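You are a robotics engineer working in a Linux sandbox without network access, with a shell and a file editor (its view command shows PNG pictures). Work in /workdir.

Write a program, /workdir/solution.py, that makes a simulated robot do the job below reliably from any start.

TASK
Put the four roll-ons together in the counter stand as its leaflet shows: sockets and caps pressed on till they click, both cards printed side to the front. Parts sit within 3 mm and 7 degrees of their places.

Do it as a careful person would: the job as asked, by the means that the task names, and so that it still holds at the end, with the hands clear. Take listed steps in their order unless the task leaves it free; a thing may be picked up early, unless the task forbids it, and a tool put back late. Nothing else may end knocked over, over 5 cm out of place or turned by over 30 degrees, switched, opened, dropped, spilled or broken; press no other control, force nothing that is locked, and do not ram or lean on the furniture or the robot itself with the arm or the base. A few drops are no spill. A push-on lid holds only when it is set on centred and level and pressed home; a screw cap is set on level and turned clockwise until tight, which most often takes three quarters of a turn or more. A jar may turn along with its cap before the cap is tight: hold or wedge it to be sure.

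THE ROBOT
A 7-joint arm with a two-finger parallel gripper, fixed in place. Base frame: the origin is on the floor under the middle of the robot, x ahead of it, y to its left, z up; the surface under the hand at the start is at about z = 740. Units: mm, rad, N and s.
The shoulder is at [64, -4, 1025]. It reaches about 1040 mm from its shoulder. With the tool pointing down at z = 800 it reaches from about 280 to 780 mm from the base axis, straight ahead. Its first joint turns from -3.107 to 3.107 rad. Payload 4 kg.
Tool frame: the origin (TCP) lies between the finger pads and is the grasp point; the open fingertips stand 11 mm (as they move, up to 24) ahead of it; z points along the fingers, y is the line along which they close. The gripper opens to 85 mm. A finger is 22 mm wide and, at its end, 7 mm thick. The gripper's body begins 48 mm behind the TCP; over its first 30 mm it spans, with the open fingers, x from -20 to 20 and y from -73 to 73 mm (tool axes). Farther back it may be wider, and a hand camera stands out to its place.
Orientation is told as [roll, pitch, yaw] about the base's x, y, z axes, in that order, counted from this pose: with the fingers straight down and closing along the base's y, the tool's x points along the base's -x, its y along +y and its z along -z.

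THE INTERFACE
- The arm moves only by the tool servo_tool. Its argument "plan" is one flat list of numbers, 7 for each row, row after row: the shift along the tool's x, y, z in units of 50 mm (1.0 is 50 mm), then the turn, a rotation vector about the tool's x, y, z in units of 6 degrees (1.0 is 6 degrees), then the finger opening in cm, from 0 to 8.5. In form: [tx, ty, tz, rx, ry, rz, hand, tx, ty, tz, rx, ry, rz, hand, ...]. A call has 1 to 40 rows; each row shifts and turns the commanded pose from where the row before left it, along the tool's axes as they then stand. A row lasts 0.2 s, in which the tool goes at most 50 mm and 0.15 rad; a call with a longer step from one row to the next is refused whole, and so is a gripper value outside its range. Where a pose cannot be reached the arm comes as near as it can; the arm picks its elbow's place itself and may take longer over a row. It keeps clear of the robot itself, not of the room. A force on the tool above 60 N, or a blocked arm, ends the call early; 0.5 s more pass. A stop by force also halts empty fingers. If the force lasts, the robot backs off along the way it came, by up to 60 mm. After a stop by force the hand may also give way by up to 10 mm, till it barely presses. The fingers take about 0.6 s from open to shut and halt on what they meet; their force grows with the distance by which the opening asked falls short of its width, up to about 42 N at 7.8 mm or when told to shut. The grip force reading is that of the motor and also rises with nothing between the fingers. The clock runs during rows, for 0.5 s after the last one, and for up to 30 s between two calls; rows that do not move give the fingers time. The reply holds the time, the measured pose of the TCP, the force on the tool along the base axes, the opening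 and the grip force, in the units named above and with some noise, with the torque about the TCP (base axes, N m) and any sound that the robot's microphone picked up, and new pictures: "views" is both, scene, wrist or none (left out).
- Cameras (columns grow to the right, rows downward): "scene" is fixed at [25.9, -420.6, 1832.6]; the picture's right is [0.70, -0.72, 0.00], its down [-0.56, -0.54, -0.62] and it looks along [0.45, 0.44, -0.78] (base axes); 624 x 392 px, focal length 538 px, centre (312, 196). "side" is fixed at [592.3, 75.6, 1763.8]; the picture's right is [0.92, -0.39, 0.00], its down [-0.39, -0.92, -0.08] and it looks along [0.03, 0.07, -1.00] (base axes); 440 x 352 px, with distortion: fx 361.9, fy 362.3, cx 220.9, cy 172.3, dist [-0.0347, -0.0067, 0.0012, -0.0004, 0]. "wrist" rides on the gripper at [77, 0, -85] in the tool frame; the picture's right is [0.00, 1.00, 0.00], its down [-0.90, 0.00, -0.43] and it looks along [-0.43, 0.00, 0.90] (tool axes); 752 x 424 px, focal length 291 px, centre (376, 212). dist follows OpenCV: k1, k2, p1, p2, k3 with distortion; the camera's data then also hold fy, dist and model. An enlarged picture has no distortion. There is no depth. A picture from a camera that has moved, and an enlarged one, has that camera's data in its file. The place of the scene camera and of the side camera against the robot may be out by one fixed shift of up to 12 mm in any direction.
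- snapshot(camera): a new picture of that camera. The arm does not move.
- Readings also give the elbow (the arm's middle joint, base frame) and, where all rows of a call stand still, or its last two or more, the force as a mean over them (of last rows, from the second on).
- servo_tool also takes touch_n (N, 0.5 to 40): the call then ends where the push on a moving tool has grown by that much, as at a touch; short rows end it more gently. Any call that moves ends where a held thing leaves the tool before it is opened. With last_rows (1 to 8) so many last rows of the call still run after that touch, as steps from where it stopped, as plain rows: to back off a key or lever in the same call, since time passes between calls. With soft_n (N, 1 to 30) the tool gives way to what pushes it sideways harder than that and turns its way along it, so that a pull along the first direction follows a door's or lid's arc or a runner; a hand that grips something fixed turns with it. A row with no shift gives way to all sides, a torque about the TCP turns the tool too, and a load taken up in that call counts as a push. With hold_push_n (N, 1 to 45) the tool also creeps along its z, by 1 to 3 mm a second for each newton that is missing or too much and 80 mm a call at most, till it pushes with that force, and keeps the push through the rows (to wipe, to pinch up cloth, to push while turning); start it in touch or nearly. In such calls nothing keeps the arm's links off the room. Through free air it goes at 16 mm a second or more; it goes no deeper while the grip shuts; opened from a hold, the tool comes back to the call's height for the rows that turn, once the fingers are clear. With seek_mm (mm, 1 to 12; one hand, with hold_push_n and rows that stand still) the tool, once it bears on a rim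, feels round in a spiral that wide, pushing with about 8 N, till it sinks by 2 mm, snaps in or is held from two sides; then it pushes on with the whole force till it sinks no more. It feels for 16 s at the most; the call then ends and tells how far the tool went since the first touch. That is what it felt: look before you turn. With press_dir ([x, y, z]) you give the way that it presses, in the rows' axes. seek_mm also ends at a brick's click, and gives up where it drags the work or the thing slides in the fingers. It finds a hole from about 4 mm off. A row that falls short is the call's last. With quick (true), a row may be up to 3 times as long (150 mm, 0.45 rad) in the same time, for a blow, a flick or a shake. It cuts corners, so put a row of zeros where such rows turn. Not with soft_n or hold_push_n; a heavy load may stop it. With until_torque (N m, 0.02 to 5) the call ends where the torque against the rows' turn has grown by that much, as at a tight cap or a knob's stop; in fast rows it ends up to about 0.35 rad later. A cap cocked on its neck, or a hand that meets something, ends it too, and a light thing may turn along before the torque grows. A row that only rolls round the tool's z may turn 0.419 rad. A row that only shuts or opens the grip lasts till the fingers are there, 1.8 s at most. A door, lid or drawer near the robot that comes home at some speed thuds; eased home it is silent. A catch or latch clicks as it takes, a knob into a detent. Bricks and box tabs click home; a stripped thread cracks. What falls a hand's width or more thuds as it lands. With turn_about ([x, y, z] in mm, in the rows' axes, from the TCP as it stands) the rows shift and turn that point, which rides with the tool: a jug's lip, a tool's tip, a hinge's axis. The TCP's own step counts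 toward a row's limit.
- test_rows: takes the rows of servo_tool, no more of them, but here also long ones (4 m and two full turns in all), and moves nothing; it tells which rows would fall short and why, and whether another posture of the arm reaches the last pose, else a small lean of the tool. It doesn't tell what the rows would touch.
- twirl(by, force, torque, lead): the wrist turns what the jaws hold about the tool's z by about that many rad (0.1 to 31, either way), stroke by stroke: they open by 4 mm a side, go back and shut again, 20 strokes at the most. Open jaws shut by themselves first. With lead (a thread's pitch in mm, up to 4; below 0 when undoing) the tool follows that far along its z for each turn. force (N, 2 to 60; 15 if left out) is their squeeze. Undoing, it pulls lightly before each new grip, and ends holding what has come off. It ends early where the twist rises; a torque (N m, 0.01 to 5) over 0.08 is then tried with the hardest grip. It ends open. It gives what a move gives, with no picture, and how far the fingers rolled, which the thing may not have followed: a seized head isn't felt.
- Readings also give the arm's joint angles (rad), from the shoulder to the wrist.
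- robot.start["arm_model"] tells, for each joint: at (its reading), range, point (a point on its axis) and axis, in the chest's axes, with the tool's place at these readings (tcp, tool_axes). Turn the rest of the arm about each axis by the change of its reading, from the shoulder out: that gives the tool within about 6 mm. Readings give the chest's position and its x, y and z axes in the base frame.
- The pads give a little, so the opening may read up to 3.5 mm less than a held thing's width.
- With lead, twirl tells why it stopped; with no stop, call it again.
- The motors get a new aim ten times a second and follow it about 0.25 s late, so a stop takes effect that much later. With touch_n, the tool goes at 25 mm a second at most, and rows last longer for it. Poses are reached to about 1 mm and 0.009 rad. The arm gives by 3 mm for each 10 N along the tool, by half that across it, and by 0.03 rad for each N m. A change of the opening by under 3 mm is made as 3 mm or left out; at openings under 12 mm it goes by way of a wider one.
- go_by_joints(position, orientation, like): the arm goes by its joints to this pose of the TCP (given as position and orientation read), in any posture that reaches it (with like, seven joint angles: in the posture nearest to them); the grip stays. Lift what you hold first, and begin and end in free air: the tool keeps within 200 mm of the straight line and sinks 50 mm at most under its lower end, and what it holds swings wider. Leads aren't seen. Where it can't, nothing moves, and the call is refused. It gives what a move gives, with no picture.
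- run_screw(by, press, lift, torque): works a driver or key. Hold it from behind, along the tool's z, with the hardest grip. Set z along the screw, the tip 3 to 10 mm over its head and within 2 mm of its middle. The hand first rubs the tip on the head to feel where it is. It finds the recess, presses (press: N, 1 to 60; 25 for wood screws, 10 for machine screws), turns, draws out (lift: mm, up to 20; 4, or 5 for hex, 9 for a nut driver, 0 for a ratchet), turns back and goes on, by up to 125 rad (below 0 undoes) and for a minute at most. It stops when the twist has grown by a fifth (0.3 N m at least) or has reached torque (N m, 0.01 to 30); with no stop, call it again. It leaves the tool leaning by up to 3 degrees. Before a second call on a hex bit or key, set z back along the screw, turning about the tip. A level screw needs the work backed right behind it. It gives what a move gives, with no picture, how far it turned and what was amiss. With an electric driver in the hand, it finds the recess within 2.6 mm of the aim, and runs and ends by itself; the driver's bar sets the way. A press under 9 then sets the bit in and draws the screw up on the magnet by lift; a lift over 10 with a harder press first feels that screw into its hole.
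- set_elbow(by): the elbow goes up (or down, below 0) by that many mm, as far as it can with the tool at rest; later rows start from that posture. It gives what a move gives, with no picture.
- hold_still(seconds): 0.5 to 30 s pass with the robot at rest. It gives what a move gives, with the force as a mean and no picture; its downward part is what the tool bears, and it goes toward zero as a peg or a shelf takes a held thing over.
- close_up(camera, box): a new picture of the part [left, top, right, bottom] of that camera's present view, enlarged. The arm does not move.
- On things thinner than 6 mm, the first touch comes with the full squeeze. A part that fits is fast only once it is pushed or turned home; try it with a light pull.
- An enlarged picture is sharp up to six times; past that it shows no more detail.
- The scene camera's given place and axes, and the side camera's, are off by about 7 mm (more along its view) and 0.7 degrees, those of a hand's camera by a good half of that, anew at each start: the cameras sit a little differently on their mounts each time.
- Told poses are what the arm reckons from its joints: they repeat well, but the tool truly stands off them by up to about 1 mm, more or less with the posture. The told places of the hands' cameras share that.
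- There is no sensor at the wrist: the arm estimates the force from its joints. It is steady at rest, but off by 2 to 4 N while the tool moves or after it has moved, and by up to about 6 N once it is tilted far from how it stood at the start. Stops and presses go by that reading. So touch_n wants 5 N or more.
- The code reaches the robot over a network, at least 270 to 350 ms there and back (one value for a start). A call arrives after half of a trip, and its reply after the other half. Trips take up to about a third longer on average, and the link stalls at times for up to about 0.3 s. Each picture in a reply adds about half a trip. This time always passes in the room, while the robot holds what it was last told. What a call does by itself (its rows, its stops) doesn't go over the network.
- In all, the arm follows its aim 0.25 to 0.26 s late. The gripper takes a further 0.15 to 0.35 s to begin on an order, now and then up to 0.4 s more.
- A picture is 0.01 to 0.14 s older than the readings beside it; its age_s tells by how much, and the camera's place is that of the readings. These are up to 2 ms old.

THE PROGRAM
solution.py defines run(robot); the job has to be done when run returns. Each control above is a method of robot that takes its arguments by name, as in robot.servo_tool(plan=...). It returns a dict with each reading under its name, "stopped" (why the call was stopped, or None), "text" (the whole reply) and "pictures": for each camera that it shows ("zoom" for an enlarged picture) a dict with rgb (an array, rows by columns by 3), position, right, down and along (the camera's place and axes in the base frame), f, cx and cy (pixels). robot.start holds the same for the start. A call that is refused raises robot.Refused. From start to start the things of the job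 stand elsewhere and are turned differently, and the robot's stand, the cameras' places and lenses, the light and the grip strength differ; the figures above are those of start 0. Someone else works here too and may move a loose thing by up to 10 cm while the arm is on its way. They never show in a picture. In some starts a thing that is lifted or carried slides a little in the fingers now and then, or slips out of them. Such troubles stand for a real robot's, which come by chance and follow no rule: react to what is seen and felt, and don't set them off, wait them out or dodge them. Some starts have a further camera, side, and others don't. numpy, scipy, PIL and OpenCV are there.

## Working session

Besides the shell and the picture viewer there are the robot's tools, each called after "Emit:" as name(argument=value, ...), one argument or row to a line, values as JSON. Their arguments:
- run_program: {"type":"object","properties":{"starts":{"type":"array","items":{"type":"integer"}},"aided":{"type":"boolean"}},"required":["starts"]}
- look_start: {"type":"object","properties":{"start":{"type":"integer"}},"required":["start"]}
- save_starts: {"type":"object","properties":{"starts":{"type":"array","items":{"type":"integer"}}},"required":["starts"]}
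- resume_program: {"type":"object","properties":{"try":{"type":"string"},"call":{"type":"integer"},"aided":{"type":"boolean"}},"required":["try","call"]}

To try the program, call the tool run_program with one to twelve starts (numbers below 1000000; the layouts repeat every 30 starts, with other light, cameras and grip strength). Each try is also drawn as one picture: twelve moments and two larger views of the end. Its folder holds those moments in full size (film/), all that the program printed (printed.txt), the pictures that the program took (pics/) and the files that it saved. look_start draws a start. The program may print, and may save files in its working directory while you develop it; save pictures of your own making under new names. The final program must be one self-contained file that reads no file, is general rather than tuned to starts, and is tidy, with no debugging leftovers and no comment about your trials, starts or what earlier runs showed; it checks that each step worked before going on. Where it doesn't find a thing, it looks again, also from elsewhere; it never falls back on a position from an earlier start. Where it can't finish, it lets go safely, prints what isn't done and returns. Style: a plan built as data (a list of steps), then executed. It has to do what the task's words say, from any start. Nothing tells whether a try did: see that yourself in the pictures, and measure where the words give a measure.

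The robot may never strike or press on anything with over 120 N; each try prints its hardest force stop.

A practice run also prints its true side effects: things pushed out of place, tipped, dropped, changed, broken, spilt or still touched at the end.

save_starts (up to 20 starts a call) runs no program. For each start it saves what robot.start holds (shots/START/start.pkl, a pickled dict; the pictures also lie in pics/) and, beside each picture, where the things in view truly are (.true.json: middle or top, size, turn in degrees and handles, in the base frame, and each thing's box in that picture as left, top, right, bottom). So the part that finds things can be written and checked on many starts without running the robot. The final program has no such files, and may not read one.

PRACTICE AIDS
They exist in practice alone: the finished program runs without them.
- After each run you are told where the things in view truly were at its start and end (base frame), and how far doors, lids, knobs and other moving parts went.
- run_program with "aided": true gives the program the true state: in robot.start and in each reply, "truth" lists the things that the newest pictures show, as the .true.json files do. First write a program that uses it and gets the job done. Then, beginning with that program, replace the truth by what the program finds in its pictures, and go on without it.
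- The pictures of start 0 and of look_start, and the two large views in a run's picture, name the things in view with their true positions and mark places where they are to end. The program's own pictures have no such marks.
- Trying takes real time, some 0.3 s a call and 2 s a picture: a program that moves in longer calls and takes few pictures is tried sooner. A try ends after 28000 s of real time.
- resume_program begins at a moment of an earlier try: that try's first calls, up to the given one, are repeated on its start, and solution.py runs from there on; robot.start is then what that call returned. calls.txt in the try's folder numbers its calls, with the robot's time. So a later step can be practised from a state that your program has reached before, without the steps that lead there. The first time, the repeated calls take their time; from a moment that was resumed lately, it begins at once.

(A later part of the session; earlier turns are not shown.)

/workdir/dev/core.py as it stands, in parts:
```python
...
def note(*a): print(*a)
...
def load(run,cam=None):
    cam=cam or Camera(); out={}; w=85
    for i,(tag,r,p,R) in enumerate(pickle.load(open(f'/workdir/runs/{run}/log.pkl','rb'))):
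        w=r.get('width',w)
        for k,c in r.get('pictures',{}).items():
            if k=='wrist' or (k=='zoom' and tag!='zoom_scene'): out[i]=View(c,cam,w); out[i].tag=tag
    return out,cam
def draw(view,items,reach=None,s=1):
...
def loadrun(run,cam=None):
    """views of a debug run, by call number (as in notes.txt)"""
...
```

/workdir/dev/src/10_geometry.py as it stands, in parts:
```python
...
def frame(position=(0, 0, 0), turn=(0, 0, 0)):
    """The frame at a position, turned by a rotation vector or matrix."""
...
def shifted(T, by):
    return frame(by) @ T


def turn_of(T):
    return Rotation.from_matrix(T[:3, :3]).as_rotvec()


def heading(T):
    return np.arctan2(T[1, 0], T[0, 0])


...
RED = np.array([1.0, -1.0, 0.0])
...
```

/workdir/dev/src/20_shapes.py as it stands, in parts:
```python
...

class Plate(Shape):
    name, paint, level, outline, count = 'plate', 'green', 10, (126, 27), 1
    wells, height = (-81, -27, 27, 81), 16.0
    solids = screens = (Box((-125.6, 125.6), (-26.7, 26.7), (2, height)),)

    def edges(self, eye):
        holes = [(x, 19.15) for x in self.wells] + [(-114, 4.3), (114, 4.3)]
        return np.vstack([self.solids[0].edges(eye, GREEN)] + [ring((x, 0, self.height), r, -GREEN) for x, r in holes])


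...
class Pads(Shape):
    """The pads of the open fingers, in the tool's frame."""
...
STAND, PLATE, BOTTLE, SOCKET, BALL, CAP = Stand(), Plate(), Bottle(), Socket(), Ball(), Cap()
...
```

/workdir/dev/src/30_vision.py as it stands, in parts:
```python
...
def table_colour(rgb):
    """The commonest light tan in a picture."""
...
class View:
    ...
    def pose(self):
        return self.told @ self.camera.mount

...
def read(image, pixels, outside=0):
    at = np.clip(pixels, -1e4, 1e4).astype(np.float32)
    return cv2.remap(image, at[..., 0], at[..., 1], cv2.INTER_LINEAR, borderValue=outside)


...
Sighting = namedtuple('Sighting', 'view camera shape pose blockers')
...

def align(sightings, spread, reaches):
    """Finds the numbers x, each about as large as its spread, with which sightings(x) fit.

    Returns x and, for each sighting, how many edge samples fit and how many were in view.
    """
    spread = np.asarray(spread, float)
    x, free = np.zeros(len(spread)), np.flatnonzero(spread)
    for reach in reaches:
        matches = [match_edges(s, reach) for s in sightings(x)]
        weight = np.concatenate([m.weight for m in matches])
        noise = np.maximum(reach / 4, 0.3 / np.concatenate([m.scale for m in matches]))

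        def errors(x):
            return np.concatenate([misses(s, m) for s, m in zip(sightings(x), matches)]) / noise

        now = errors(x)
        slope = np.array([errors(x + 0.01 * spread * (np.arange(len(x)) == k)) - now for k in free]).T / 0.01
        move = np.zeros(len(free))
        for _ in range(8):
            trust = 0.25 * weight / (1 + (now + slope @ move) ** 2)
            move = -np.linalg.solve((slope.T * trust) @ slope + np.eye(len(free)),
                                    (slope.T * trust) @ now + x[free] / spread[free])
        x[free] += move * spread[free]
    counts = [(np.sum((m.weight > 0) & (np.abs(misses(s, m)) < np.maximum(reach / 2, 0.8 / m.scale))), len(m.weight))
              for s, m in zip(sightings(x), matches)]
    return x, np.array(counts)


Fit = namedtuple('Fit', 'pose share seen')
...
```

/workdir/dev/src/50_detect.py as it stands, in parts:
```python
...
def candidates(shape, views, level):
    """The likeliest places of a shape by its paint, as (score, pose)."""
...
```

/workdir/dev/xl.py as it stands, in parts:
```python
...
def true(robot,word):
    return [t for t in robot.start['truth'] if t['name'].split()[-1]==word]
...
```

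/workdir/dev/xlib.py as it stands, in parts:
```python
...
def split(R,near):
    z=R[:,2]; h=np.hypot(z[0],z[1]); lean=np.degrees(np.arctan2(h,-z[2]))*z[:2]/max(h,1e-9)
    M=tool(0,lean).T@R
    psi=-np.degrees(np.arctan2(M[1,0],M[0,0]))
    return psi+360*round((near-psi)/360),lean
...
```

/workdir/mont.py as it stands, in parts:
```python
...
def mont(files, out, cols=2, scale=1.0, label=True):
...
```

```bash
cd /workdir/dev/src; cat 70_*
```

```text
# ---------------------------------------------------------------- the plan

# width: between the pads; pinch: height of the grip; lowest: height of the fingertips;
# depth: how far it goes into its seat; slack: how far above home it may come to rest;
# press: the forces tried in turn until it clicks; lean: its tilt to the front as it goes in.
Handling = namedtuple('Handling', 'width pinch lowest depth slack press lean', defaults=((), 0.0))
HANDLING = {
    PLATE: Handling(width=16, pinch=11, lowest=3.5, depth=12, slack=3),
    BOTTLE: Handling(width=37, pinch=38, lowest=22, depth=16, slack=3),
    SOCKET: Handling(width=30.5, pinch=14, lowest=7, depth=8, slack=3, press=(28, 34, 40)),
    BALL: Handling(width=25, pinch=12.5, lowest=6.5, depth=14, slack=11),
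    CAP: Handling(width=36.5, pinch=24, lowest=9, depth=28, slack=3.5, press=(20, 28, 36)),
    HEADER: Handling(width=3, pinch=113, lowest=99, depth=16, slack=3),
    TICKET: Handling(width=3, pinch=35, lowest=30, depth=10, slack=3, lean=0.17),
}

# The part goes to the place 'at' in the frame of the part named by 'on'.
Step = namedtuple('Step', 'name shape on at')


def make_plan():
    """The leaflet's steps in their order; each row is filled from its middle outward."""
    wells = (1, 2, 0, 3)
    plan = [Step('plate', PLATE, 'stand', (0, 0, STAND.deck))]
    plan += [Step(f'bottle {n + 1}', BOTTLE, 'plate', (PLATE.wells[n], 0, 0)) for n in wells]
    plan += [Step(f'socket {n + 1}', SOCKET, f'bottle {n + 1}', (0, 0, 56)) for n in wells]
    plan += [Step(f'ball {n + 1}', BALL, f'socket {n + 1}', (0, 0, 6.5)) for n in wells]
    plan += [Step(f'cap {n + 1}', CAP, f'socket {n + 1}', (0, 0, -4)) for n in wells]
    plan += [Step('header card', HEADER, 'stand', (0, 45, STAND.deck))]
    plan += [Step('ticket', TICKET, 'stand', (0, -46, STAND.deck))]
    return plan


# ---------------------------------------------------------------- choosing grips and routes

class Trouble(Exception):
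    """A step did not go as planned."""


def turns(shape):
    """The turns about its own z that leave a part looking the same."""
    return np.radians(np.arange(0, 360, 15) if shape.turned else (0, 180) if shape is PLATE else (0,))


def grips(shape):
    """The ways to hold a part, as (the tool's pose in the part's frame, its pitch)."""
    how = HANDLING[shape]
    spins = turns(shape) + np.pi / 2 * (shape is PLATE) if not shape.flat else (0, np.pi)
    steepest = 15 if shape is PLATE else 60
    for spin, pitch in itertools.product(spins, np.radians(np.arange(-steepest, steepest + 1, 15))):
        aside = 7 * np.sin(pitch)
        inside = (how.pinch - how.lowest - (11 - abs(aside)) * abs(np.sin(pitch))) / np.cos(pitch)
        along = 25 * (shape is HEADER and pitch == 0)
        if inside > 2 and not (shape.flat and pitch < 0):
            grip = (tool_frame(how.pinch * Z, spin) @ frame(turn=pitch * Y)
                    @ frame((aside + along, 0, inside - fingertip(how.width))))
            if Thing(shape, np.eye(4)).distance(apply(grip, HAND_BODY)).min() > 5:
                yield grip, pitch


def raised(pose, by):
    return shifted(pose, by * Z)


def clearing(shape):
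    """How far above its grip the hand waits before it takes a part."""
    return max(shape.height - HANDLING[shape].lowest + 12, 32)


def routes(start, goal, middle):
    """Ways from start to goal: higher or lower, and more or less drawn toward the table's middle."""
    for rise, pull in itertools.product((0, 25, 50, 90, 140, 200), (0, 60, 130)):
        z = max(start[2, 3], goal[2, 3]) + rise
        ends = [raised(pose, z - pose[2, 3]) for pose in (start, goal)]
        inner = [shifted(pose, pull * unit((middle - pose[:3, 3]) * [1, 1, 0])) for pose in ends]
        yield [pose for pose in (ends[0], *inner, ends[1]) if reachable(pose)] + [goal], rise / 50 + pull / 100


def vantages(target):
    """Poses of the tool from which its camera looks at a point from different sides."""
    out, height = direction(bearing(target)), 230
    for back, aside in ((0, -150), (120, 0), (0, 150), (-90, 0), (120, -150), (120, 150), (-90, -150), (-90, 150),
                        (0, 0), (230, -90), (230, 90)):
        eye = target - back * out + aside * np.cross(Z, out) + height * Z
        tools = [tool_frame((0, 0, 0), bearing(target) - np.pi, (lean + np.arctan2(back, height)) * out)
                 for lean in (0.36, 0.2, 0.05)]
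        poses = [shifted(tool, eye - apply(tool, CAMERA_IN_TOOL[:3, 3])) for tool in tools]
        yield from [pose for pose in poses if reachable(pose)][:1]


# ---------------------------------------------------------------- doing the job

HOME = tool_frame((550, 40, 1060), -np.pi, (0.36, 0))


class Job:
    def __init__(self, robot):
        self.arm, self.bench = Arm(robot), Bench()
        self.middle = np.array([480.0, 40, 0])
        self.held = self.grip = None

    # -------- getting about

    def travel(self, goal):
        """Takes the hand, with what it holds, to the goal by the safest short route."""
        arm, points = self.arm, hand_points(round(self.arm.opening))
        if self.held:
            points = np.vstack([points] + [apply(inverse(self.grip), s.surface(10)) for s in self.held.shape.solids])
        best = None
        for route, effort in routes(arm.aim, goal, self.middle):
            if best is None or effort < best[0]:
                poses = between(arm.aim, route, 30, arm.roll)
                cost = effort + self.bench.risk(poses, points).sum() + 50 * sum(not reachable(p, 0.5) for p in poses)
                best = (cost, route) if best is None or cost < best[0] else best
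        note('travel', round(best[0], 1), len(best[1]), goal[:3, 3], np.degrees(attitude(goal)[3:]))
        if not arm.move(*best[1], step=22 if self.held else 45):
            raise Trouble(f'the hand did not get where it was sent ({arm.stopped})')
        arm.raise_elbow()

    def look(self):
        view = self.arm.view()
        self.bench.carve(view)
        return view

    def look_round(self, target, radius, count):
        """Enlarged pictures of a spot from up to that many sides."""
        views = []
        self.arm.open_to(85)
        for pose in vantages(target):
            if len(views) < count and self.bench.risk([pose], hand_points(85))[0] < 3:
                self.travel(pose)
                views.append(self.arm.view(target, radius))
        if not views:
            raise Trouble('no room to look at a part')
        return views

    # -------- finding things

    def go_home(self):
        arm = self.arm
        arm.raise_elbow()
        arm.move(raised(arm.aim, max(0, 1000 - arm.aim[2, 3])), HOME)
        arm.open_to(85)
        arm.raise_elbow()
        arm.unwind()

    def first_look(self):
        """Learns the table's colour and width from high over its middle."""
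        self.go_home()
        view = self.arm.view()
        self.arm.camera.table_colour = table_colour(view.rgb)
        self.bench.carve(view)
        bare = self.bench.cells[self.bench.clutter == 0]
        self.sides = np.clip(np.percentile(bare[:, 1], (0.5, 99.5)) + (160, -160), -300, 400)
        self.middle[1] = self.sides.mean()
        return view

    def survey(self, turn=0):
        """Pictures of the whole table; each turn takes them from other places."""
        aside, z = 45 * np.sin(2.0 * turn), 1050 - 25 * (turn % 3)
        ys = np.linspace(self.sides[0], self.sides[1] - abs(aside), 3) + aside
        spots = [(490, y, 0.15) for y in ys] + [(660, y, 0.44) for y in ys[::-1]]
        views = []
        for x, y, lean in spots:
            self.arm.move(tool_frame((x, y, z), -np.pi, (lean, 0)))
            self.arm.raise_elbow()
            views.append(self.look())
        return views

    def prepare(self):
        """Finds the stand, calibrates the camera on it and finds the parts."""
        arm, bench = self.arm, self.bench
        views = [self.first_look()] + self.survey()
        places = candidates(STAND, views, bench.level)
        if not places or places[0][0] < 0.6:
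            raise Trouble('no stand in sight')
        stand = bench.built['stand'] = Thing(STAND, places[0][1])
        close = []
        for offset, spin, lean in (((0, 0, 160), -0.5, 0), ((-40, 0, 160), -1, 0.6), ((0, 0, 160), -1.5, 0)):
            self.travel(tool_frame(stand.pose[:3, 3] + offset, spin * np.pi, (lean, 0)))
            close += [arm.view(), arm.view(stand.middle, 110)]
        found = calibrate(arm.camera, stand.pose, close[::2] + close[1::2] + views)
        if found.share < 0.65:
            raise Trouble('the stand does not look as expected')
        stand.pose, bench.level = found.pose, found.pose[2, 3]
        self.take_stock(views + close[::2])

    def take_stock(self, views):
        bench = self.bench
        bench.clutter[:] = 320
        bench.search(list(HANDLING), views)
        for view in views:
            bench.carve(view)
        note('found', sorted((t.shape.name[:2], *t.pose[:2, 3].round().astype(int).tolist()) for t in bench.things()))

    def inspect_card(self, card):
        """Measures a card in its rack and tells its printed side."""
        views = self.look_round(card.middle, card.size + 25, 3)
        blockers = self.bench.blockers(card) + rack(card.pose)
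        found = fit(card.shape, card.pose, views, (6, 6, 3, 0.05, 0.01, 0.05), blockers=blockers)
        note('card', round(found.share, 2), found.seen, (inverse(card.pose) @ found.pose)[:3, 3], found.pose[:3, 3], np.degrees(turn_of(found.pose)))
        card.pose = found.pose
        side = print_side(card, views, blockers)
        if found.share < 0.55 or side == 0:
            raise Trouble(f'the {card.shape.name} is not where it was')
        card.pose = card.pose @ frame(turn=np.pi * Z * (side < 0))
        self.look()

    def check_stand(self):
        """Follows the stand, and all that is built on it, to where the hand's camera sees it."""
        bench, stand = self.bench, self.bench.built['stand']
        held = [(s, self.arm.pose @ inverse(self.grip)) for s in self.held.shape.solids] if self.held else []
        found = fit(STAND, stand.pose, [self.arm.view()], (2, 2, 0, 0, 0, 0.01), (4, 2, 1, 0.6), bench.blockers(stand) + held)
        note('stand', round(found.share, 2), found.seen, (inverse(stand.pose) @ found.pose)[:2, 3])
        if found.share < 0.35:
            raise Trouble('the stand is not where it was')
        move = found.pose @ inverse(stand.pose)
        for thing in bench.built.values():
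            thing.pose = move @ thing.pose

    def check_grip(self):
        """Measures how the held part sits in the fingers."""
        arm, shape = self.arm, self.held.shape
        if abs(arm.width - HANDLING[shape].width) > min(4, HANDLING[shape].width / 2):
            raise Trouble(f'the {shape.name} is not in the fingers')
        self.held.pose = arm.pose @ inverse(self.grip)
        view = arm.view(self.held.middle, self.held.size + 10)
        found = fit(shape, view.tool @ inverse(self.grip), [view], (3, 1, 3, 0.01, 0.06, 0.01), (5, 3, 1.5, 0.8, 0.5),
                    about=view.tool @ frame(15 * Z))
        change = inverse(view.tool) @ found.pose @ self.grip
        note('grip', round(found.share, 2), found.seen, change[:3, 3], np.degrees(turn_of(change)))
        if found.share > 0.45:
            self.grip = inverse(found.pose) @ view.tool

    # -------- taking a part

    def seat_of(self, step, turn):
        return self.bench.built[step.on].pose @ frame(step.at, turn * Z)

    def entry(self, step, turn, gap):
        """The part's pose on its way in, gap mm from home."""
        how = HANDLING[step.shape]
        return self.seat_of(step, turn) @ frame(how.depth * Z / 2, how.lean * X) @ frame((gap - how.depth / 2) * Z)

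    def choose(self, step):
        """The part, the grip on it and its turn in the seat that leave the hand most room."""
        bench, shape, how = self.bench, step.shape, HANDLING[step.shape]
        options = []
        for thing, (grip, pitch) in itertools.product([t for t in bench.loose if t.shape is shape], list(grips(shape))):
            pose = thing.pose @ grip
            if reachable(pose) and reachable(raised(pose, clearing(shape))):
                options.append((thing, grip, pitch))
        if not options:
            raise Trouble(f'no {shape.name} within reach')
        placings, best = {}, None
        for thing, grip, pitch in options:
            cost = (pitch / 0.26) ** 2
            if best is None or cost < best[0]:
                if pitch not in placings or not shape.turned:
                    placings[pitch] = self.placings(step, grip)
                cost += bench.risk([thing.pose @ grip], hand_points(round(how.width + 16)), [thing])[0]
                for risk, pose in placings[pitch]:
                    total = cost + risk + 0.3 * abs(attitude(pose)[3] - attitude(thing.pose @ grip)[3])
                    if best is None or total < best[0]:
                        turn = heading(inverse(self.entry(step, 0, 0)) @ pose @ inverse(grip))
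                        best = (total, thing, grip, turn)
        if best is None or best[0] > 1000:
            raise Trouble(f'no room to handle a {shape.name}')
        note('choose', round(best[0], 1), best[1].pose[:3, 3], np.degrees(attitude(best[1].pose @ best[2])[3:]))
        return best[1:]

    def placings(self, step, grip):
        """The tool's poses at which a part so held can be set in, with their risks."""
        how = HANDLING[step.shape]
        poses = [self.entry(step, turn, 0) @ grip for turn in turns(step.shape)
                 if all(reachable(self.entry(step, turn, gap) @ grip) for gap in (0, how.depth + 20))]
        under = [t for t in self.bench.built.values() if t.shape.turned and length((t.pose - self.seat_of(step, 0))[:2, 3]) < 9]
        return list(zip(self.bench.risk(poses, hand_points(round(how.width + 10)), under), poses)) if poses else []

    def take(self, thing, grip):
        """Looks at the part from just above, grips it and lifts it."""
        arm, shape, how = self.arm, thing.shape, HANDLING[thing.shape]
        arm.open_to(how.width + (28 if shape is PLATE else 16))
        self.travel(raised(thing.pose @ grip, clearing(shape)))
        views = [self.look(), arm.view(thing.middle, thing.size + 10)]
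        card = shape.flat
        spread = (0.5 if card else 6, 6, 4 * (shape is BALL), 0.05 * card, 0, 0.05 * (not shape.turned))
        found = fit(shape, thing.pose, views, spread, blockers=self.bench.blockers(thing) + rack(thing.pose) * card)
        note('found', round(found.share, 2), found.seen, (inverse(thing.pose) @ found.pose)[:3, 3])
        if found.share < 0.55:
            raise Trouble(f'the {shape.name} is not where it was')
        thing.pose = found.pose
        above = raised(thing.pose @ grip, clearing(shape))
        arm.move(raised(above, -7), thing.pose @ grip, step=5, touch_n=8)
        if length((arm.pose - thing.pose @ grip)[:3, 3]) > 2.5:
            arm.move(above)
            raise Trouble(f'the fingers met something beside the {shape.name}')
        arm.open_to(0)
        self.bench.loose.remove(thing)
        self.held, self.grip = thing, inverse(thing.pose) @ arm.pose
        if not arm.move(above, step=10):
            raise Trouble(f'the {shape.name} did not come up ({arm.stopped})')
        self.check_grip()

    # -------- setting a part in

    def gap(self, step, turn):
        return (inverse(self.entry(step, turn, 0)) @ self.arm.pose @ inverse(self.grip))[2, 3]

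    def insert(self, step, turn):
        """Lowers the held part into its seat, trying a little aside where it meets an edge."""
        arm, how = self.arm, HANDLING[step.shape]
        self.travel(self.entry(step, turn, how.depth + 20) @ self.grip)
        self.check_stand()
        asides = (np.outer([3, -3, 6, -6, 9, -9, 12, -12], X) if step.shape.flat
                  else 1.6 * direction(np.radians([0, 180, 90, 270, 45, 225, 135, 315])))
        for aside in [0 * X, 0 * X, *asides]:
            self.check_grip()
            way = [self.entry(step, turn, gap) @ frame(aside) @ self.grip for gap in (how.depth + 5, -4)]
            arm.move(way[0], step=10)
            arm.move(way[1], step=3, touch_n=6)
            note('gap', round(self.gap(step, turn), 1), (inverse(self.entry(step, turn, 0)) @ arm.pose @ inverse(self.grip))[:2, 3])
            if self.gap(step, turn) < how.slack:
                return
            arm.move(way[0], step=10)
        raise Trouble(f'the {step.shape.name} does not go in')

    def press(self, step):
        """Presses the held part home; tells whether it clicked."""
        for force in HANDLING[step.shape].press:
            if not self.arm.clicked():
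                self.arm.push(force)
                note('press', force, self.arm.heard, round(self.gap(step, 0), 1))
        return self.arm.clicked()

    def release(self, step, turn):
        arm, how = self.arm, HANDLING[step.shape]
        away = self.entry(step, turn, 0)[:3, 2] * clearing(step.shape)
        arm.open_to(how.width + (20 if step.shape is PLATE else 10))
        self.held = None
        arm.move(shifted(arm.aim, away), step=10)

    def check_seated(self, step, turn):
        """Measures the part in its seat and enters it as built."""
        shape, seat = step.shape, self.seat_of(step, turn)
        thing = Thing(shape, seat)
        view = self.arm.view(thing.middle, thing.size + 10)
        card = shape.flat
        starts = [seat @ frame(turn=a * X) for a in ((0, 5 / shape.height, -5 / shape.height) if card else (0,))]
        spread = (1.5, 0.5 if card else 1.5, 1.5, 0.1 * card, 0, 0.01 * (not shape.turned))
        blockers = [s for t in self.bench.things() if t.distance(thing.middle) > 4 for s in t.solids]
        found = max((fit(shape, s, [view], spread, (3, 1.5, 0.8, 0.5), blockers) for s in starts), key=lambda f: f.share)
        off = inverse(seat) @ found.pose
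        note('seated', round(found.share, 2), found.seen, off[:3, 3], np.degrees(turn_of(off)))
        if found.share < (0.25 if shape is BALL else 0.4) or length(off[:3, 3]) > 3.5:
            raise Trouble(f'the {shape.name} is not in its seat')
        thing.pose = found.pose if card else shifted(seat, seat[:3, :2] @ off[:2, 3])
        self.bench.built[step.name] = thing

    def fence(self, step, y, z, opening):
        """The tool's pose with the fingertips on both sides of a card, y and z from its top's place."""
        lean = frame(turn=1.35 * HANDLING[step.shape].lean * X) @ frame(turn=self.grip[:3, :3])
        return self.seat_of(step, 0) @ frame((0, y, step.shape.height + z)) @ lean @ frame(-fingertip(opening) * Z)

    def stand_up(self, step):
        """Guides a card upright between loose fingers, so that it stands free in its slot."""
        arm, shape = self.arm, step.shape
        middle, top = 3.2 * HANDLING[shape].lean, -HANDLING[shape].lean
        for attempt in range(10):
            arm.open_to(6)
            self.held = None
            y = middle - np.sign(top) * (0.7, 0.7, 1.2, 0.2)[attempt % 4]
            arm.move(self.fence(step, y, -4, 6), step=1, rest=5)
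            arm.move(self.fence(step, y, 3, 6), step=1, rest=0)
            arm.move(self.fence(step, y, 20, 6), step=10, rest=4)
            self.bench.built.pop(step.name, None)
            self.check_seated(step, 0)
            top = apply(inverse(self.seat_of(step, 0)) @ self.bench.built[step.name].pose, shape.height * Z)[1]
            note('top', round(top, 1))
            if abs(top) < 2.2:
                return
            arm.open_to(16)
            arm.move(self.fence(step, top, 8, 16), self.fence(step, top, -4, 16), step=4, touch_n=6)
            arm.open_to(0)
        raise Trouble(f'the {shape.name} leans')

    def mount(self, step):
        for card in [t for t in self.bench.loose if t.shape is step.shape and t.shape.flat]:
            self.inspect_card(card)
        thing, grip, turn = self.choose(step)
        self.take(thing, grip)
        self.arm.heard.clear()
        self.insert(step, turn)
        clicked = self.press(step)
        if step.shape.flat:
            self.stand_up(step)
        else:
            self.release(step, turn)
            self.check_seated(step, turn)

    def recover(self, attempt):
        arm, bench = self.arm, self.bench
        if self.held and abs(arm.width - HANDLING[self.held.shape].width) < 2:
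            raise RuntimeError('held')
        self.held = None
        arm.move(raised(arm.aim, 100))
        self.travel(HOME)
        self.go_home()
        self.take_stock([self.arm.view()] + self.survey(attempt))


def run(robot):
    job = Job(robot)
    job.prepare()
    for step in make_plan():
        note('====', step.name)
        for attempt in range(2):
            try:
                job.mount(step)
                break
            except Trouble as trouble:
                note('TROUBLE', trouble)
                print(step.name, trouble)
                job.recover(attempt + 1)
        else:
            return
    job.arm.move(raised(job.arm.aim, 100))
```

```bash
cd /workdir/dev; cat mk.sh dbg.py core.py t6.py t10.py xl.py jl.py; cat ../mont.py
```

```text
#!/bin/bash
cd /workdir/dev; (for f in src/*.py "$@"; do cat $f; echo; echo; done) > ../solution.py
# development harness
import pickle, os, time, traceback
np.set_printoptions(suppress=True, precision=1, linewidth=250)
_LOG=open('notes.txt','w'); _R=[None]
def note(*a): print('%4d'%(_R[0].n if _R[0] else 0),*a,file=_LOG,flush=True)
class Tap:
    def __init__(s, robot): s.r=robot; s.start=robot.start; s.Refused=robot.Refused; s.log=[]; s.n=0; s.truth=[]
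    def __getattr__(s, name):
        def call(**kw):
            r=getattr(s.r,name)(**kw); s.n+=1
            s.log.append((name,kw,{k:v for k,v in r.items() if k not in('pictures',)}))
            if 'truth' in r: s.truth=r['truth']
            odd={k:v for k,v in r.items() if 'stopped' not in k and k not in("joints allow a turn about the tool's z of",'mean force','text','t','position','orientation','ft_force','moment','width','finger_force','joint angles','elbow','chest position','chest axes','pictures','arm_model','truth')}
            if r.get('stopped') and 'changed by as much' not in r['stopped']: odd['stopped']=r['stopped']
            for k in('hardest press of base, trunk or arm so far','stops so far'): odd.pop(k,0)
            if odd and odd!={'heard':'snap'} and name in('servo_tool','hold_still','go_by_joints'): note('   !!',r['t'],r['position'],r['width'],odd)
            return r
        return call
_run=run
def run(robot):
    tap=_R[0]=Tap(robot); t0=time.time()
    try: _run(tap)
    except Exception as e:
        note(traceback.format_exc()); print('EXC',repr(e))
    finally:
        note('end, real',round(time.time()-t0),'cpu',round(time.process_time())); pickle.dump(tap.log,open('calls.pkl','wb'))
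import glob as _g, pickle, sys
def note(*a): print(*a)
for _f in sorted(_g.glob('/workdir/dev/src/*.py')): exec(compile(open(_f).read(),_f,'exec'))
sys.path.insert(0,'/workdir')
from mont import mont
np.set_printoptions(suppress=True,precision=3,linewidth=170)
def load(run,cam=None):
    cam=cam or Camera(); out={}; w=85
    for i,(tag,r,p,R) in enumerate(pickle.load(open(f'/workdir/runs/{run}/log.pkl','rb'))):
        w=r.get('width',w)
        for k,c in r.get('pictures',{}).items():
            if k=='wrist' or (k=='zoom' and tag!='zoom_scene'): out[i]=View(c,cam,w); out[i].tag=tag
    return out,cam
def draw(view,items,reach=None,s=1):
    im=cv2.resize(np.ascontiguousarray(view.rgb[...,::-1]),None,fx=s,fy=s,interpolation=cv2.INTER_CUBIC)
    for shape,pose in items:
        sg=Sighting(view,view.pose,shape,pose,[] if isinstance(shape,Pads) else view.hand); m=match_edges(sg,reach or 1)
        at=view.project(apply(pose,m.points))
        for a,t,w in zip(at,m.targets,m.weight):
            a=((a+.5)*s-.5)*16; t=((t+.5)*s-.5)*16
            if reach and w>0: cv2.line(im,tuple(a.astype(int)),tuple(t.astype(int)),(255,255,0),1,cv2.LINE_AA,4)
            cv2.circle(im,tuple(a.astype(int)),12,(255,0,255) if w>0 else (0,0,255),-1,cv2.LINE_AA,4)
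    return im
import json, os
def loadrun(run,cam=None):
    """views of a debug run, by call number (as in notes.txt)"""
    cam=cam or Camera(); out={}; w=85
    L=pickle.load(open(f'/workdir/runs/{run}/calls.pkl','rb')); files=sorted(_g.glob(f'/workdir/runs/{run}/pics/*.png'))
    files=[f for f in files if not os.path.basename(f).startswith('000')]; k=0
    for i,(n,kw,r) in enumerate(L,1):
        w=r.get('width',w)
        if n in('snapshot','close_up'):
            c=json.load(open(files[k][:-3]+'json')); c['rgb']=cv2.imread(files[k])[...,::-1].copy()
            out[i]=View(c,cam,w); out[i].file=files[k]; k+=1
    return out,cam
from core import *
import time
def note(*a): print(*a)
import core; core.note=note
run=sys.argv[1]
V,cam=loadrun(run); vs=list(V.values())[:13]; cam.table_colour=table_colour(vs[0].rgb)
t=time.time(); place=candidates(STAND,vs[:7],740)[0][1]; close=vs[7:]
f=calibrate(cam,place,close[::2]+close[1::2]+vs[:7]); print(f,time.time()-t)
b=Bench(); b.level=f.pose[2,3]; b.built['stand']=Thing(STAND,f.pose); b.search(list(HANDLING),vs[:7]+close[::2]); print(time.time()-t)
for v in vs[:7]+close[::2]: b.carve(v)
print(time.time()-t); b.room; print(time.time()-t)
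im=cv2.applyColorMap((np.sqrt(b.clutter/320)*255).astype(np.uint8)[::-1,::-1],cv2.COLORMAP_JET); im=cv2.resize(im,None,fx=5,fy=5,interpolation=0)
for th in b.things():
    x,y=th.pose[:2,3]; cv2.putText(im,th.shape.name[:2],(int((720-y)/8*5)-8,int((1120-x)/8*5)+3),0,.4,(255,255,255))
cv2.imwrite('/workdir/v/a.png',im)
from core import *
run='017_start9'
V,cam=loadrun(run); vs=list(V.values())[:13]; cam.table_colour=table_colour(vs[0].rgb); close=vs[7:]; views=close[::2]+close[1::2]+vs[:7]
place=candidates(STAND,vs[:7],740)[0][1]; print(place[:3,3],np.degrees(heading(place)))
f=calibrate(cam,place,views); print(f.pose[:3,3],np.degrees(heading(f.pose)),cam.mount[:3,3],turn_of(cam.mount))
print([round(v.f,1) for v in vs])
mont([draw(v,[(STAND,f.pose)],3) for v in (views[0],views[1],views[2],views[3],views[4],views[6])],'/workdir/v/a.png',2,0.8)
# exploration helpers (development only)
import pickle, os
np.set_printoptions(suppress=True, precision=2, linewidth=170)
class Tap:
    def __init__(s, robot): s.r=robot; s.start=robot.start; s.Refused=robot.Refused; s.log=[('start',robot.start,None,None)]; s.loud=1
    def __getattr__(s, name):
        def call(**kw):
            r=getattr(s.r,name)(**kw); s.log.append((name,r,None,None))
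            if 'truth' in r: s.truth=r['truth']
            if s.loud and 'position' in r and name!='snapshot':
                print(len(s.log)-1,name[:5],{k:v for k,v in kw.items() if k!='plan'} or '',round(r['t'],1),r['position'],r['orientation'],'F',r['ft_force'],'w',r['width'],r['finger_force'],(r['stopped'] or '')[:30],{k:v for k,v in r.items() if 'stopped' not in k and k not in("joints allow a turn about the tool's z of",'mean force','stopped','text','t','position','orientation','ft_force','moment','width','finger_force','joint angles','elbow','chest position','chest axes','pictures','arm_model','truth')} or '')
            return r
        return call
    def save(s): pickle.dump(s.log,open('log.pkl','wb'))
def true(robot,word):
    return [t for t in robot.start['truth'] if t['name'].split()[-1]==word]
def tpose(t): return frame((t['centre'][0],t['centre'][1],t['foot_top_z'][0]),np.radians(t['yaw'])*Z)
def show(tag,T): print('  ',tag,T[:3,3],np.degrees(turn_of(T)))
def _calib(arm,st):
    sx,sy,_=st[:3,3]; vs=[];zs=[]
    for T in (tool_frame((sx,sy,900),-np.pi/2),tool_frame((sx-50,sy,870),-np.pi,(0.7,0)),tool_frame((sx,sy,900),-1.5*np.pi)):
        arm.move(T); vs.append(arm.view()); zs.append(arm.view(st[:3,3]+16*Z,110))
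    st,c=calibrate(arm.camera,st,vs+zs); show('stand',st); show('mount',arm.camera.mount); return st
def restore(arm):
    import ast
    l=[x for x in open('/workdir/runs/007_start0/printed.txt') if x.startswith('STATE')][0][6:]
    a,b,c=ast.literal_eval('['+l.replace(']] [','] ],[').strip()+']')
    arm.camera.mount=np.array(b); arm.camera.table_colour=np.array(c); return np.array(a)
FREE=(2,2,2,.05,.05,0)
def xpick(arm,shape,pose,tipz,spin,lean=(0,0),open_=None,squeeze=0):
    w=2*shape.radius; G=lambda pose:tool_frame(pose[:3,3]+(tipz+fingertip(w))*Z,spin,lean)
    if arm.pose[2,3]<900: arm.move(shifted(arm.aim,(900-arm.aim[2,3])*Z),rest=0)
    up=G(pose).copy(); up[2,3]=900
    arm.move(up,shifted(G(pose),(shape.height-tipz+15)*Z),opening=open_ or w+20)
    f=fit(shape,pose,[arm.view(pose[:3,3]+shape.height/2*Z,shape.height*.7+10)],SLIDE); print('  found',f.pose[:3,3]-pose[:3,3],round(f.share,2),f.seen); pose=f.pose
    arm.move(G(pose),touch_n=8,step=10)
    arm.move(opening=squeeze,rest=1); held=inverse(arm.pose)@pose
    up=arm.aim.copy(); up[2,3]=900; arm.move(up,step=25)
    return xheld(arm,shape,held)
def xheld(arm,shape,held):
    v=arm.view(apply(arm.pose@held,shape.height/2*Z),shape.height*.7+10)
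    f=fit(shape,v.tool@held,[v],FREE,(3,1.5,.8,.5)); show('in hand %.2f %d'%(f.share,f.seen),inverse(v.tool@held)@f.pose)
    return inverse(v.tool)@f.pose
def xgoal(seat,held,spin):
    best=min((seat@frame(turn=a*Z)@inverse(held) for a in np.radians(np.arange(0,360,.5))),key=lambda T:abs(attitude(T)[3]-spin))
    return best
def xhover(arm,shape,seat,held,spin,gap):
    P=xgoal(seat,held,spin); up=P.copy(); up[2,3]=max(900,P[2,3]+gap+30)
    here=arm.aim.copy(); here[2,3]=up[2,3]
    arm.move(here,up,shifted(P,gap*Z),step=30); held=xheld(arm,shape,held); print('  off',apply(inverse(seat),(arm.pose@held)[:3,3]))
    return held,xgoal(seat,held,spin)
import pickle,sys,numpy as np
np.set_printoptions(suppress=True,precision=2,linewidth=200)
L=pickle.load(open(f'/workdir/runs/{sys.argv[1]}/calls.pkl','rb'))
a,b=int(sys.argv[2]),int(sys.argv[3]); last=None
for i,(n,kw,r) in enumerate(L,1):
    if a<=i<=b and n not in('snapshot','close_up'):
        q=np.array(r['joint angles'])
        if last is None or np.abs(q-last).max()>float(sys.argv[4]):
            print(i,n[:5],np.round(r['position']).astype(int),np.round(np.degrees(r['orientation'])).astype(int),q,np.round(r['elbow']).astype(int)); last=q
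import sys, cv2, numpy as np
def mont(files, out, cols=2, scale=1.0, label=True):
    ims=[cv2.imread(f) if isinstance(f,str) else f for f in files]
    ims=[cv2.resize(i,None,fx=scale,fy=scale,interpolation=cv2.INTER_CUBIC if scale>1 else cv2.INTER_AREA) for i in ims]
    h=max(i.shape[0] for i in ims); w=max(i.shape[1] for i in ims)
    rows=(len(ims)+cols-1)//cols
    M=np.zeros((rows*h,cols*w,3),np.uint8)
    for k,i in enumerate(ims):
        if label and isinstance(files[k],str):
            i=i.copy(); cv2.putText(i,'/'.join(files[k].split('/')[-3::2])[:-4],(3,12),0,0.4,(0,255,255),1)
        M[k//cols*h:k//cols*h+i.shape[0],k%cols*w:k%cols*w+i.shape[1]]=i
    cv2.imwrite(out,M)
if __name__=='__main__':
    mont(sys.argv[4:],sys.argv[1],int(sys.argv[2]),float(sys.argv[3]))
```

```bash
cd /workdir/dev; time python3 t10.py; cat ../runs/017_start9/notes.txt; python3 - <<'E'
import json
for t in json.load(open('/workdir/shots/9/pics/000_scene.true.json')) if __import__('os').path.exists('/workdir/shots/9/pics/000_scene.true.json') else []: print(t)
E
ls ../shots/9 ../shots/9/pics
```

```text
[620.  76. 740.] 92.0
calibrate 0.29 3790
calibrate 0.25 3747
[617.649  70.502 738.425] 90.47521141354606 [ 0.492  3.282 11.796] [ 0.001  0.006 -0.005]
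[291.3, 291.3, 291.3, 291.3, 291.3, 291.3, 291.3, 291.3, 460.3, 291.3, 496.8, 291.3, 462.2]
  16 travel 52.0 5 [620.  76. 900.] [-90.   0.  -0.]
  20 travel 10.8 5 [580.  76. 900.] [-180.    34.4   -0. ]
  23 travel 3.2 5 [620.  76. 900.] [-270.   -0.    0.]
  27 calibrate 0.29 3790
  27 calibrate 0.25 3747
  27 Traceback (most recent call last):
  File "solution.py", line 1310, in run
    try: _run(tap)
         ~~~~^^^^^
  File "solution.py", line 1273, in run
    job.prepare()
    ~~~~~~~~~~~^^
  File "solution.py", line 1043, in prepare
    raise Trouble('the stand does not look as expected')
<run_path>.Trouble: the stand does not look as expected

  27 end, real 61 cpu 5
time_s
things
../shots/9:
pics
start.pkl

../shots/9/pics:
000_scene.json
000_scene.png
000_scene.true.json
000_side.json
000_side.png
000_side.true.json
000_wrist.json
000_wrist.png
000_wrist.true.json
real	0m2.925s
user	0m4.238s
sys	0m0.131s
```

```bash
cd /workdir/dev; python3 - <<'E'
import json
for t in json.load(open('/workdir/shots/9/pics/000_scene.true.json'))['things']: print({k:v for k,v in t.items() if k!='box'})
E
```

```text
{'name': 'wooden counter stand', 'centre': [615.0, 71.0, 756.0], 'size': [256.0, 112.0, 32.0], 'yaw': -89.0, 'tilt': 0, 'foot_top_z': [740.0, 772.0]}
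{'name': 'green well plate', 'centre': [502.0, 78.0, 748.0], 'size': [252.0, 54.0, 16.0], 'yaw': 87.0, 'tilt': 0, 'foot_top_z': [740.0, 756.0]}
{'name': 'green header card', 'centre': [643.0, 406.0, 810.0], 'size': [180.0, 3.0, 125.0], 'yaw': 2.0, 'tilt': 2, 'foot_top_z': [748.0, 873.0]}
{'name': 'yellow ticket', 'centre': [510.0, 398.0, 768.0], 'size': [60.0, 3.0, 40.0], 'yaw': 2.0, 'tilt': 0, 'foot_top_z': [748.0, 788.0]}
{'name': 'brown roll-on bottle', 'centre': [376.0, 267.0, 772.0], 'size': [37.0, 37.0, 64.0], 'yaw': 85.0, 'tilt': 0, 'foot_top_z': [740.0, 804.0]}
{'name': 'white roller ball', 'centre': [407.0, -251.0, 752.0], 'size': [25.0, 25.0, 25.0], 'yaw': 84.0, 'tilt': 0, 'foot_top_z': [740.0, 765.0]}
{'name': 'brown roll-on bottle', 'centre': [390.0, 139.0, 772.0], 'size': [37.0, 37.0, 64.0], 'yaw': -137.0, 'tilt': 0, 'foot_top_z': [740.0, 804.0]}
{'name': 'white roller ball', 'centre': [563.0, -106.0, 752.0], 'size': [25.0, 25.0, 25.0], 'yaw': -140.0, 'tilt': 49, 'foot_top_z': [731.0, 774.0]}
{'name': 'brown roll-on bottle', 'centre': [633.0, 333.0, 772.0], 'size': [37.0, 37.0, 64.0], 'yaw': 17.0, 'tilt': 0, 'foot_top_z': [740.0, 804.0]}
{'name': 'white roller ball', 'centre': [720.0, -83.0, 752.0], 'size': [25.0, 25.0, 25.0], 'yaw': -15.0, 'tilt': 0, 'foot_top_z': [740.0, 765.0]}
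{'name': 'brown roll-on bottle', 'centre': [658.0, 470.0, 772.0], 'size': [37.0, 37.0, 64.0], 'yaw': -180.0, 'tilt': 0, 'foot_top_z': [740.0, 804.0]}
{'name': 'white roller ball', 'centre': [726.0, 115.0, 752.0], 'size': [25.0, 25.0, 25.0], 'yaw': -19.0, 'tilt': 0, 'foot_top_z': [740.0, 765.0]}
{'name': 'white ball socket', 'centre': [554.0, 326.0, 750.0], 'size': [31.0, 31.0, 20.0], 'yaw': -82.0, 'tilt': 0, 'foot_top_z': [740.0, 760.0]}
{'name': 'orange cap', 'centre': [425.0, -196.0, 760.0], 'size': [37.0, 37.0, 40.0], 'yaw': -75.0, 'tilt': 0, 'foot_top_z': [740.0, 780.0]}
{'name': 'white ball socket', 'centre': [513.0, 258.0, 750.0], 'size': [31.0, 31.0, 20.0], 'yaw': 18.0, 'tilt': 0, 'foot_top_z': [740.0, 760.0]}
{'name': 'orange cap', 'centre': [581.0, -229.0, 760.0], 'size': [37.0, 37.0, 40.0], 'yaw': -79.0, 'tilt': 0, 'foot_top_z': [740.0, 780.0]}
```

View /workdir/v/a.png

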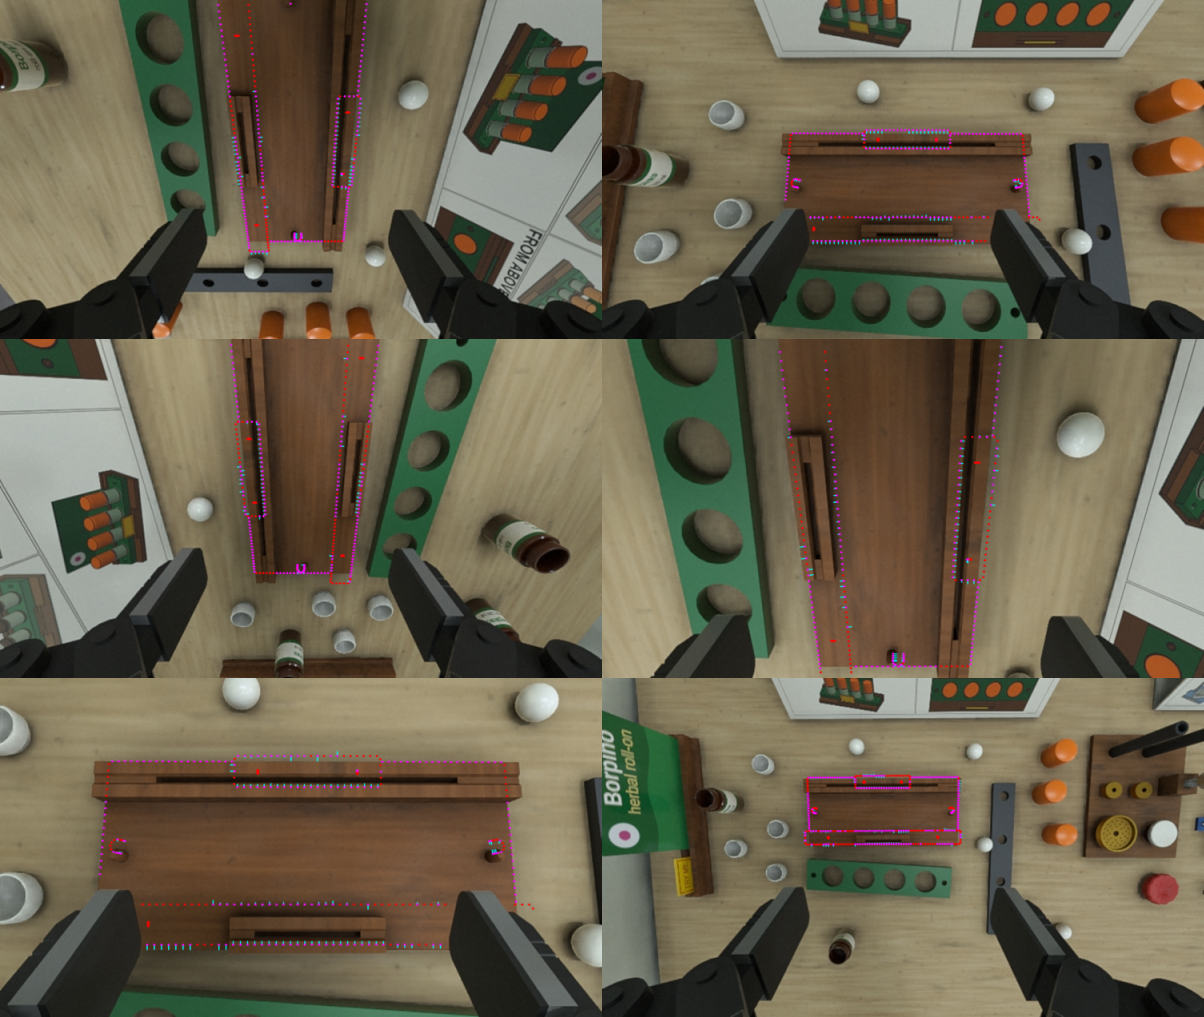

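```bash
cd /workdir/dev; cat > src/40_calibrate.py <<'E'
def calibrate(camera, place, views):
    """Finds how the hand camera sits, from the finger pads and the stand seen from all round.

    Returns the fit of the stand, whose place is given roughly and either way round.
    """
    def sightings(x, shape=None, stand=None):
        mount = camera.mount @ frame(x[:3], x[3:6])
        found = [Sighting(v, v.told @ mount, Pads(), v.tool, []) for v in views[:3]]
        return found + [Sighting(v, v.told @ frame(sway) @ mount, shape, stand @ frame(x[6:9], x[9] * Z), v.hand)
                        for v, sway in zip(views, x[10:].reshape(-1, 3))]

    x, _ = align(sightings, [4] * 3 + [0.004] * 3, (8, 5, 3, 2, 1, 0.5))
    camera.mount = camera.mount @ frame(x[:3], x[3:6])
    spread, results = [2] * 3 + [0.01] * 3 + [8, 8, 2, 0.1] + [0.4] * 3 * len(views), []
    for stand in (place, place @ frame(turn=np.pi * Z)):
        x, _ = align(lambda x: sightings(x, Deck(), stand), spread, (16, 12, 8, 5, 3))
        x, counts = align(lambda x: sightings(x, STAND, stand), spread, (3, 2, 1.5, 1, 0.6), x)
        good, seen = counts[3:].sum(0)
        results.append((Fit(stand @ frame(x[6:9], x[9] * Z), good / max(seen, 1), seen), frame(x[:3], x[3:6])))
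        note('calibrate', round(good / seen, 2), seen)
    found, correction = max(results, key=lambda r: r[0].share)
    camera.mount = camera.mount @ correction
    return found
E
python3 - <<'E'
import re
p='/workdir/dev/src/30_vision.py'; s=open(p).read()
s=s.replace("def align(sightings, spread, reaches):","def align(sightings, spread, reaches, start=0):")
s=s.replace("x, free = np.zeros(len(spread)), np.flatnonzero(spread)","x, free = start + np.zeros(len(spread)), np.flatnonzero(spread)")
open(p,'w').write(s)
p='/workdir/dev/src/20_shapes.py'; s=open(p).read()
s=s.replace('''class Plate(Shape):''','''class Deck(Stand):
    """The stand's bare outline against the table, which no other edge can be taken for."""

    def edges(self, eye):
        return np.vstack([block.edges(eye, RED) for block in self.screens])


class Plate(Shape):''')
open(p,'w').write(s)
E
cat > t11.py <<'E'
from core import *
import core
for run in sorted(os.listdir('/workdir/runs')):
    if run[:3] not in ('016','017'): continue
    V,cam=loadrun(run); vs=list(V.values())[:13]; cam.table_colour=table_colour(vs[0].rgb); close=vs[7:]; views=close[::2]+close[1::2]+vs[:7]
    place=candidates(STAND,vs[:7],740)[0][1]
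    n=run.split('start')[1]; tr=[t for t in json.load(open(f'/workdir/shots/{n}/pics/000_scene.true.json'))['things'] if 'stand' in t['name']][0]
    for off in (0,):
        cam.mount=np.eye(4)
        f=calibrate(cam,shifted(place,(off,off,0)),views); print(run,place[:2,3],f.pose[:3,3],round(np.degrees(heading(f.pose)),1),tr['centre'],tr['yaw'],cam.mount[:3,3],turn_of(cam.mount))
E
time python3 t11.py
```

```text
calibrate 0.45 2401
calibrate 0.92 2413
016_start1 [584.  64.] [583.055  67.398 739.793] -91.9 [583.0, 68.0, 756.0] -92.0 [-0.371 -0.212 -5.486] [-0.    -0.002 -0.   ]
calibrate 0.44 4053
calibrate 0.95 4132
016_start2 [612.  36.] [609.701  39.33  740.235] -87.9 [610.0, 39.0, 756.0] -88.0 [-0.835  3.445 -4.079] [ 0.002 -0.002 -0.001]
calibrate 0.42 4157
calibrate 0.93 4155
016_start3 [604. -12.] [601.89  -12.208 739.985] -92.4 [602.0, -13.0, 756.0] -93.0 [-1.445 -0.268 -1.73 ] [-0.003  0.002 -0.005]
calibrate 0.48 2428
calibrate 0.93 2479
016_start4 [620.  76.] [614.825  69.841 740.334] -90.0 [615.0, 70.0, 756.0] -90.0 [ 2.927  0.14  -7.286] [-0.005  0.01  -0.009]
calibrate 0.41 4124
calibrate 0.92 4174
016_start5 [616. -28.] [614.656 -29.317 740.076] -90.0 [615.0, -30.0, 756.0] -90.0 [1.755 2.4   4.392] [ 0.01   0.002 -0.001]
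calibrate 0.4 3814
calibrate 0.9 3745
016_start6 [656. 176.] [654.523 169.302 740.315] -80.1 [654.0, 170.0, 756.0] -80.0 [ 3.33  -1.928 -0.41 ] [0.    0.005 0.002]
calibrate 0.41 3797
calibrate 0.93 3962
017_start1 [584.  64.] [582.804  67.647 740.377] -91.9 [583.0, 68.0, 756.0] -92.0 [-0.334 -0.3   -5.454] [-0.001 -0.002 -0.001]
calibrate 0.41 3982
calibrate 0.96 4082
017_start10 [604.  20.] [607.346  20.18  740.359] -85.1 [608.0, 21.0, 756.0] -85.0 [ 2.079 -2.483 -2.052] [ 0.005 -0.003  0.006]
calibrate 0.43 3926
calibrate 0.96 4128
017_start11 [608. -56.] [607.755 -54.04  740.27 ] -91.3 [609.0, -55.0, 756.0] -91.0 [-6.403 -0.357 -9.767] [ 0.002  0.003 -0.002]
calibrate 0.41 3930
calibrate 0.96 4143
017_start12 [612. -24.] [611.128 -23.678 740.444] -89.2 [611.0, -24.0, 756.0] -89.0 [ 3.735 -2.716  2.32 ] [-0.003 -0.011 -0.001]
calibrate 0.43 3798
calibrate 0.95 4019
017_start4 [616.  76.] [614.758  69.889 740.523] -90.0 [615.0, 70.0, 756.0] -90.0 [ 2.929  0.103 -7.253] [-0.005  0.01  -0.009]
calibrate 0.38 3908
calibrate 0.92 4110
017_start7 [596.  40.] [599.854  44.085 739.687] -91.7 [600.0, 45.0, 756.0] -92.0 [-5.194 -2.134 -7.059] [ 0.003  0.    -0.001]
calibrate 0.42 3616
calibrate 0.95 3777
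017_start8 [612. 176.] [614.484 171.095 739.525] -90.0 [615.0, 170.0, 756.0] -90.0 [ 1.925 -2.211  0.808] [0.003 0.006 0.   ]
calibrate 0.4 3862
calibrate 0.94 3917
017_start9 [620.  76.] [612.59   70.723 738.887] -89.5 [615.0, 71.0, 756.0] -89.0 [ 0.48   3.317 11.802] [ 0.002  0.006 -0.005]
real	1m8.821s
user	1m34.844s
sys	0m0.995s
```

```bash
cd /workdir/dev; cat > t10.py <<'E'
from core import *
run='017_start9'
V,cam=loadrun(run); vs=list(V.values())[:13]; cam.table_colour=table_colour(vs[0].rgb); close=vs[7:]; views=close[::2]+close[1::2]+vs[:7]
place=candidates(STAND,vs[:7],740)[0][1]; print(place[:3,3],np.degrees(heading(place)))
for k in range(3):
    f=calibrate(cam,place,views); print(f.pose[:3,3],np.degrees(heading(f.pose)),cam.mount[:3,3],turn_of(cam.mount)); place=f.pose
mont([draw(v,[(STAND,f.pose),(Pads(),v.tool)],1) for v in (views[0],views[1],views[2],views[3],views[4],views[6])],'/workdir/v/a.png',2,1)
E
python3 t10.py
```

```text
[620.  76. 740.] 92.0
calibrate 0.4 3862
calibrate 0.94 3917
[612.59   70.723 738.887] -89.50956927559996 [ 0.48   3.317 11.802] [ 0.002  0.006 -0.005]
calibrate 0.94 3917
calibrate 0.4 3862
[612.589  70.721 738.881] -89.50905371896351 [ 0.479  3.316 11.803] [ 0.002  0.006 -0.005]
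calibrate 0.94 3917
calibrate 0.4 3862
[612.589  70.721 738.881] -89.50903961613531 [ 0.479  3.316 11.803] [ 0.002  0.006 -0.005]
```

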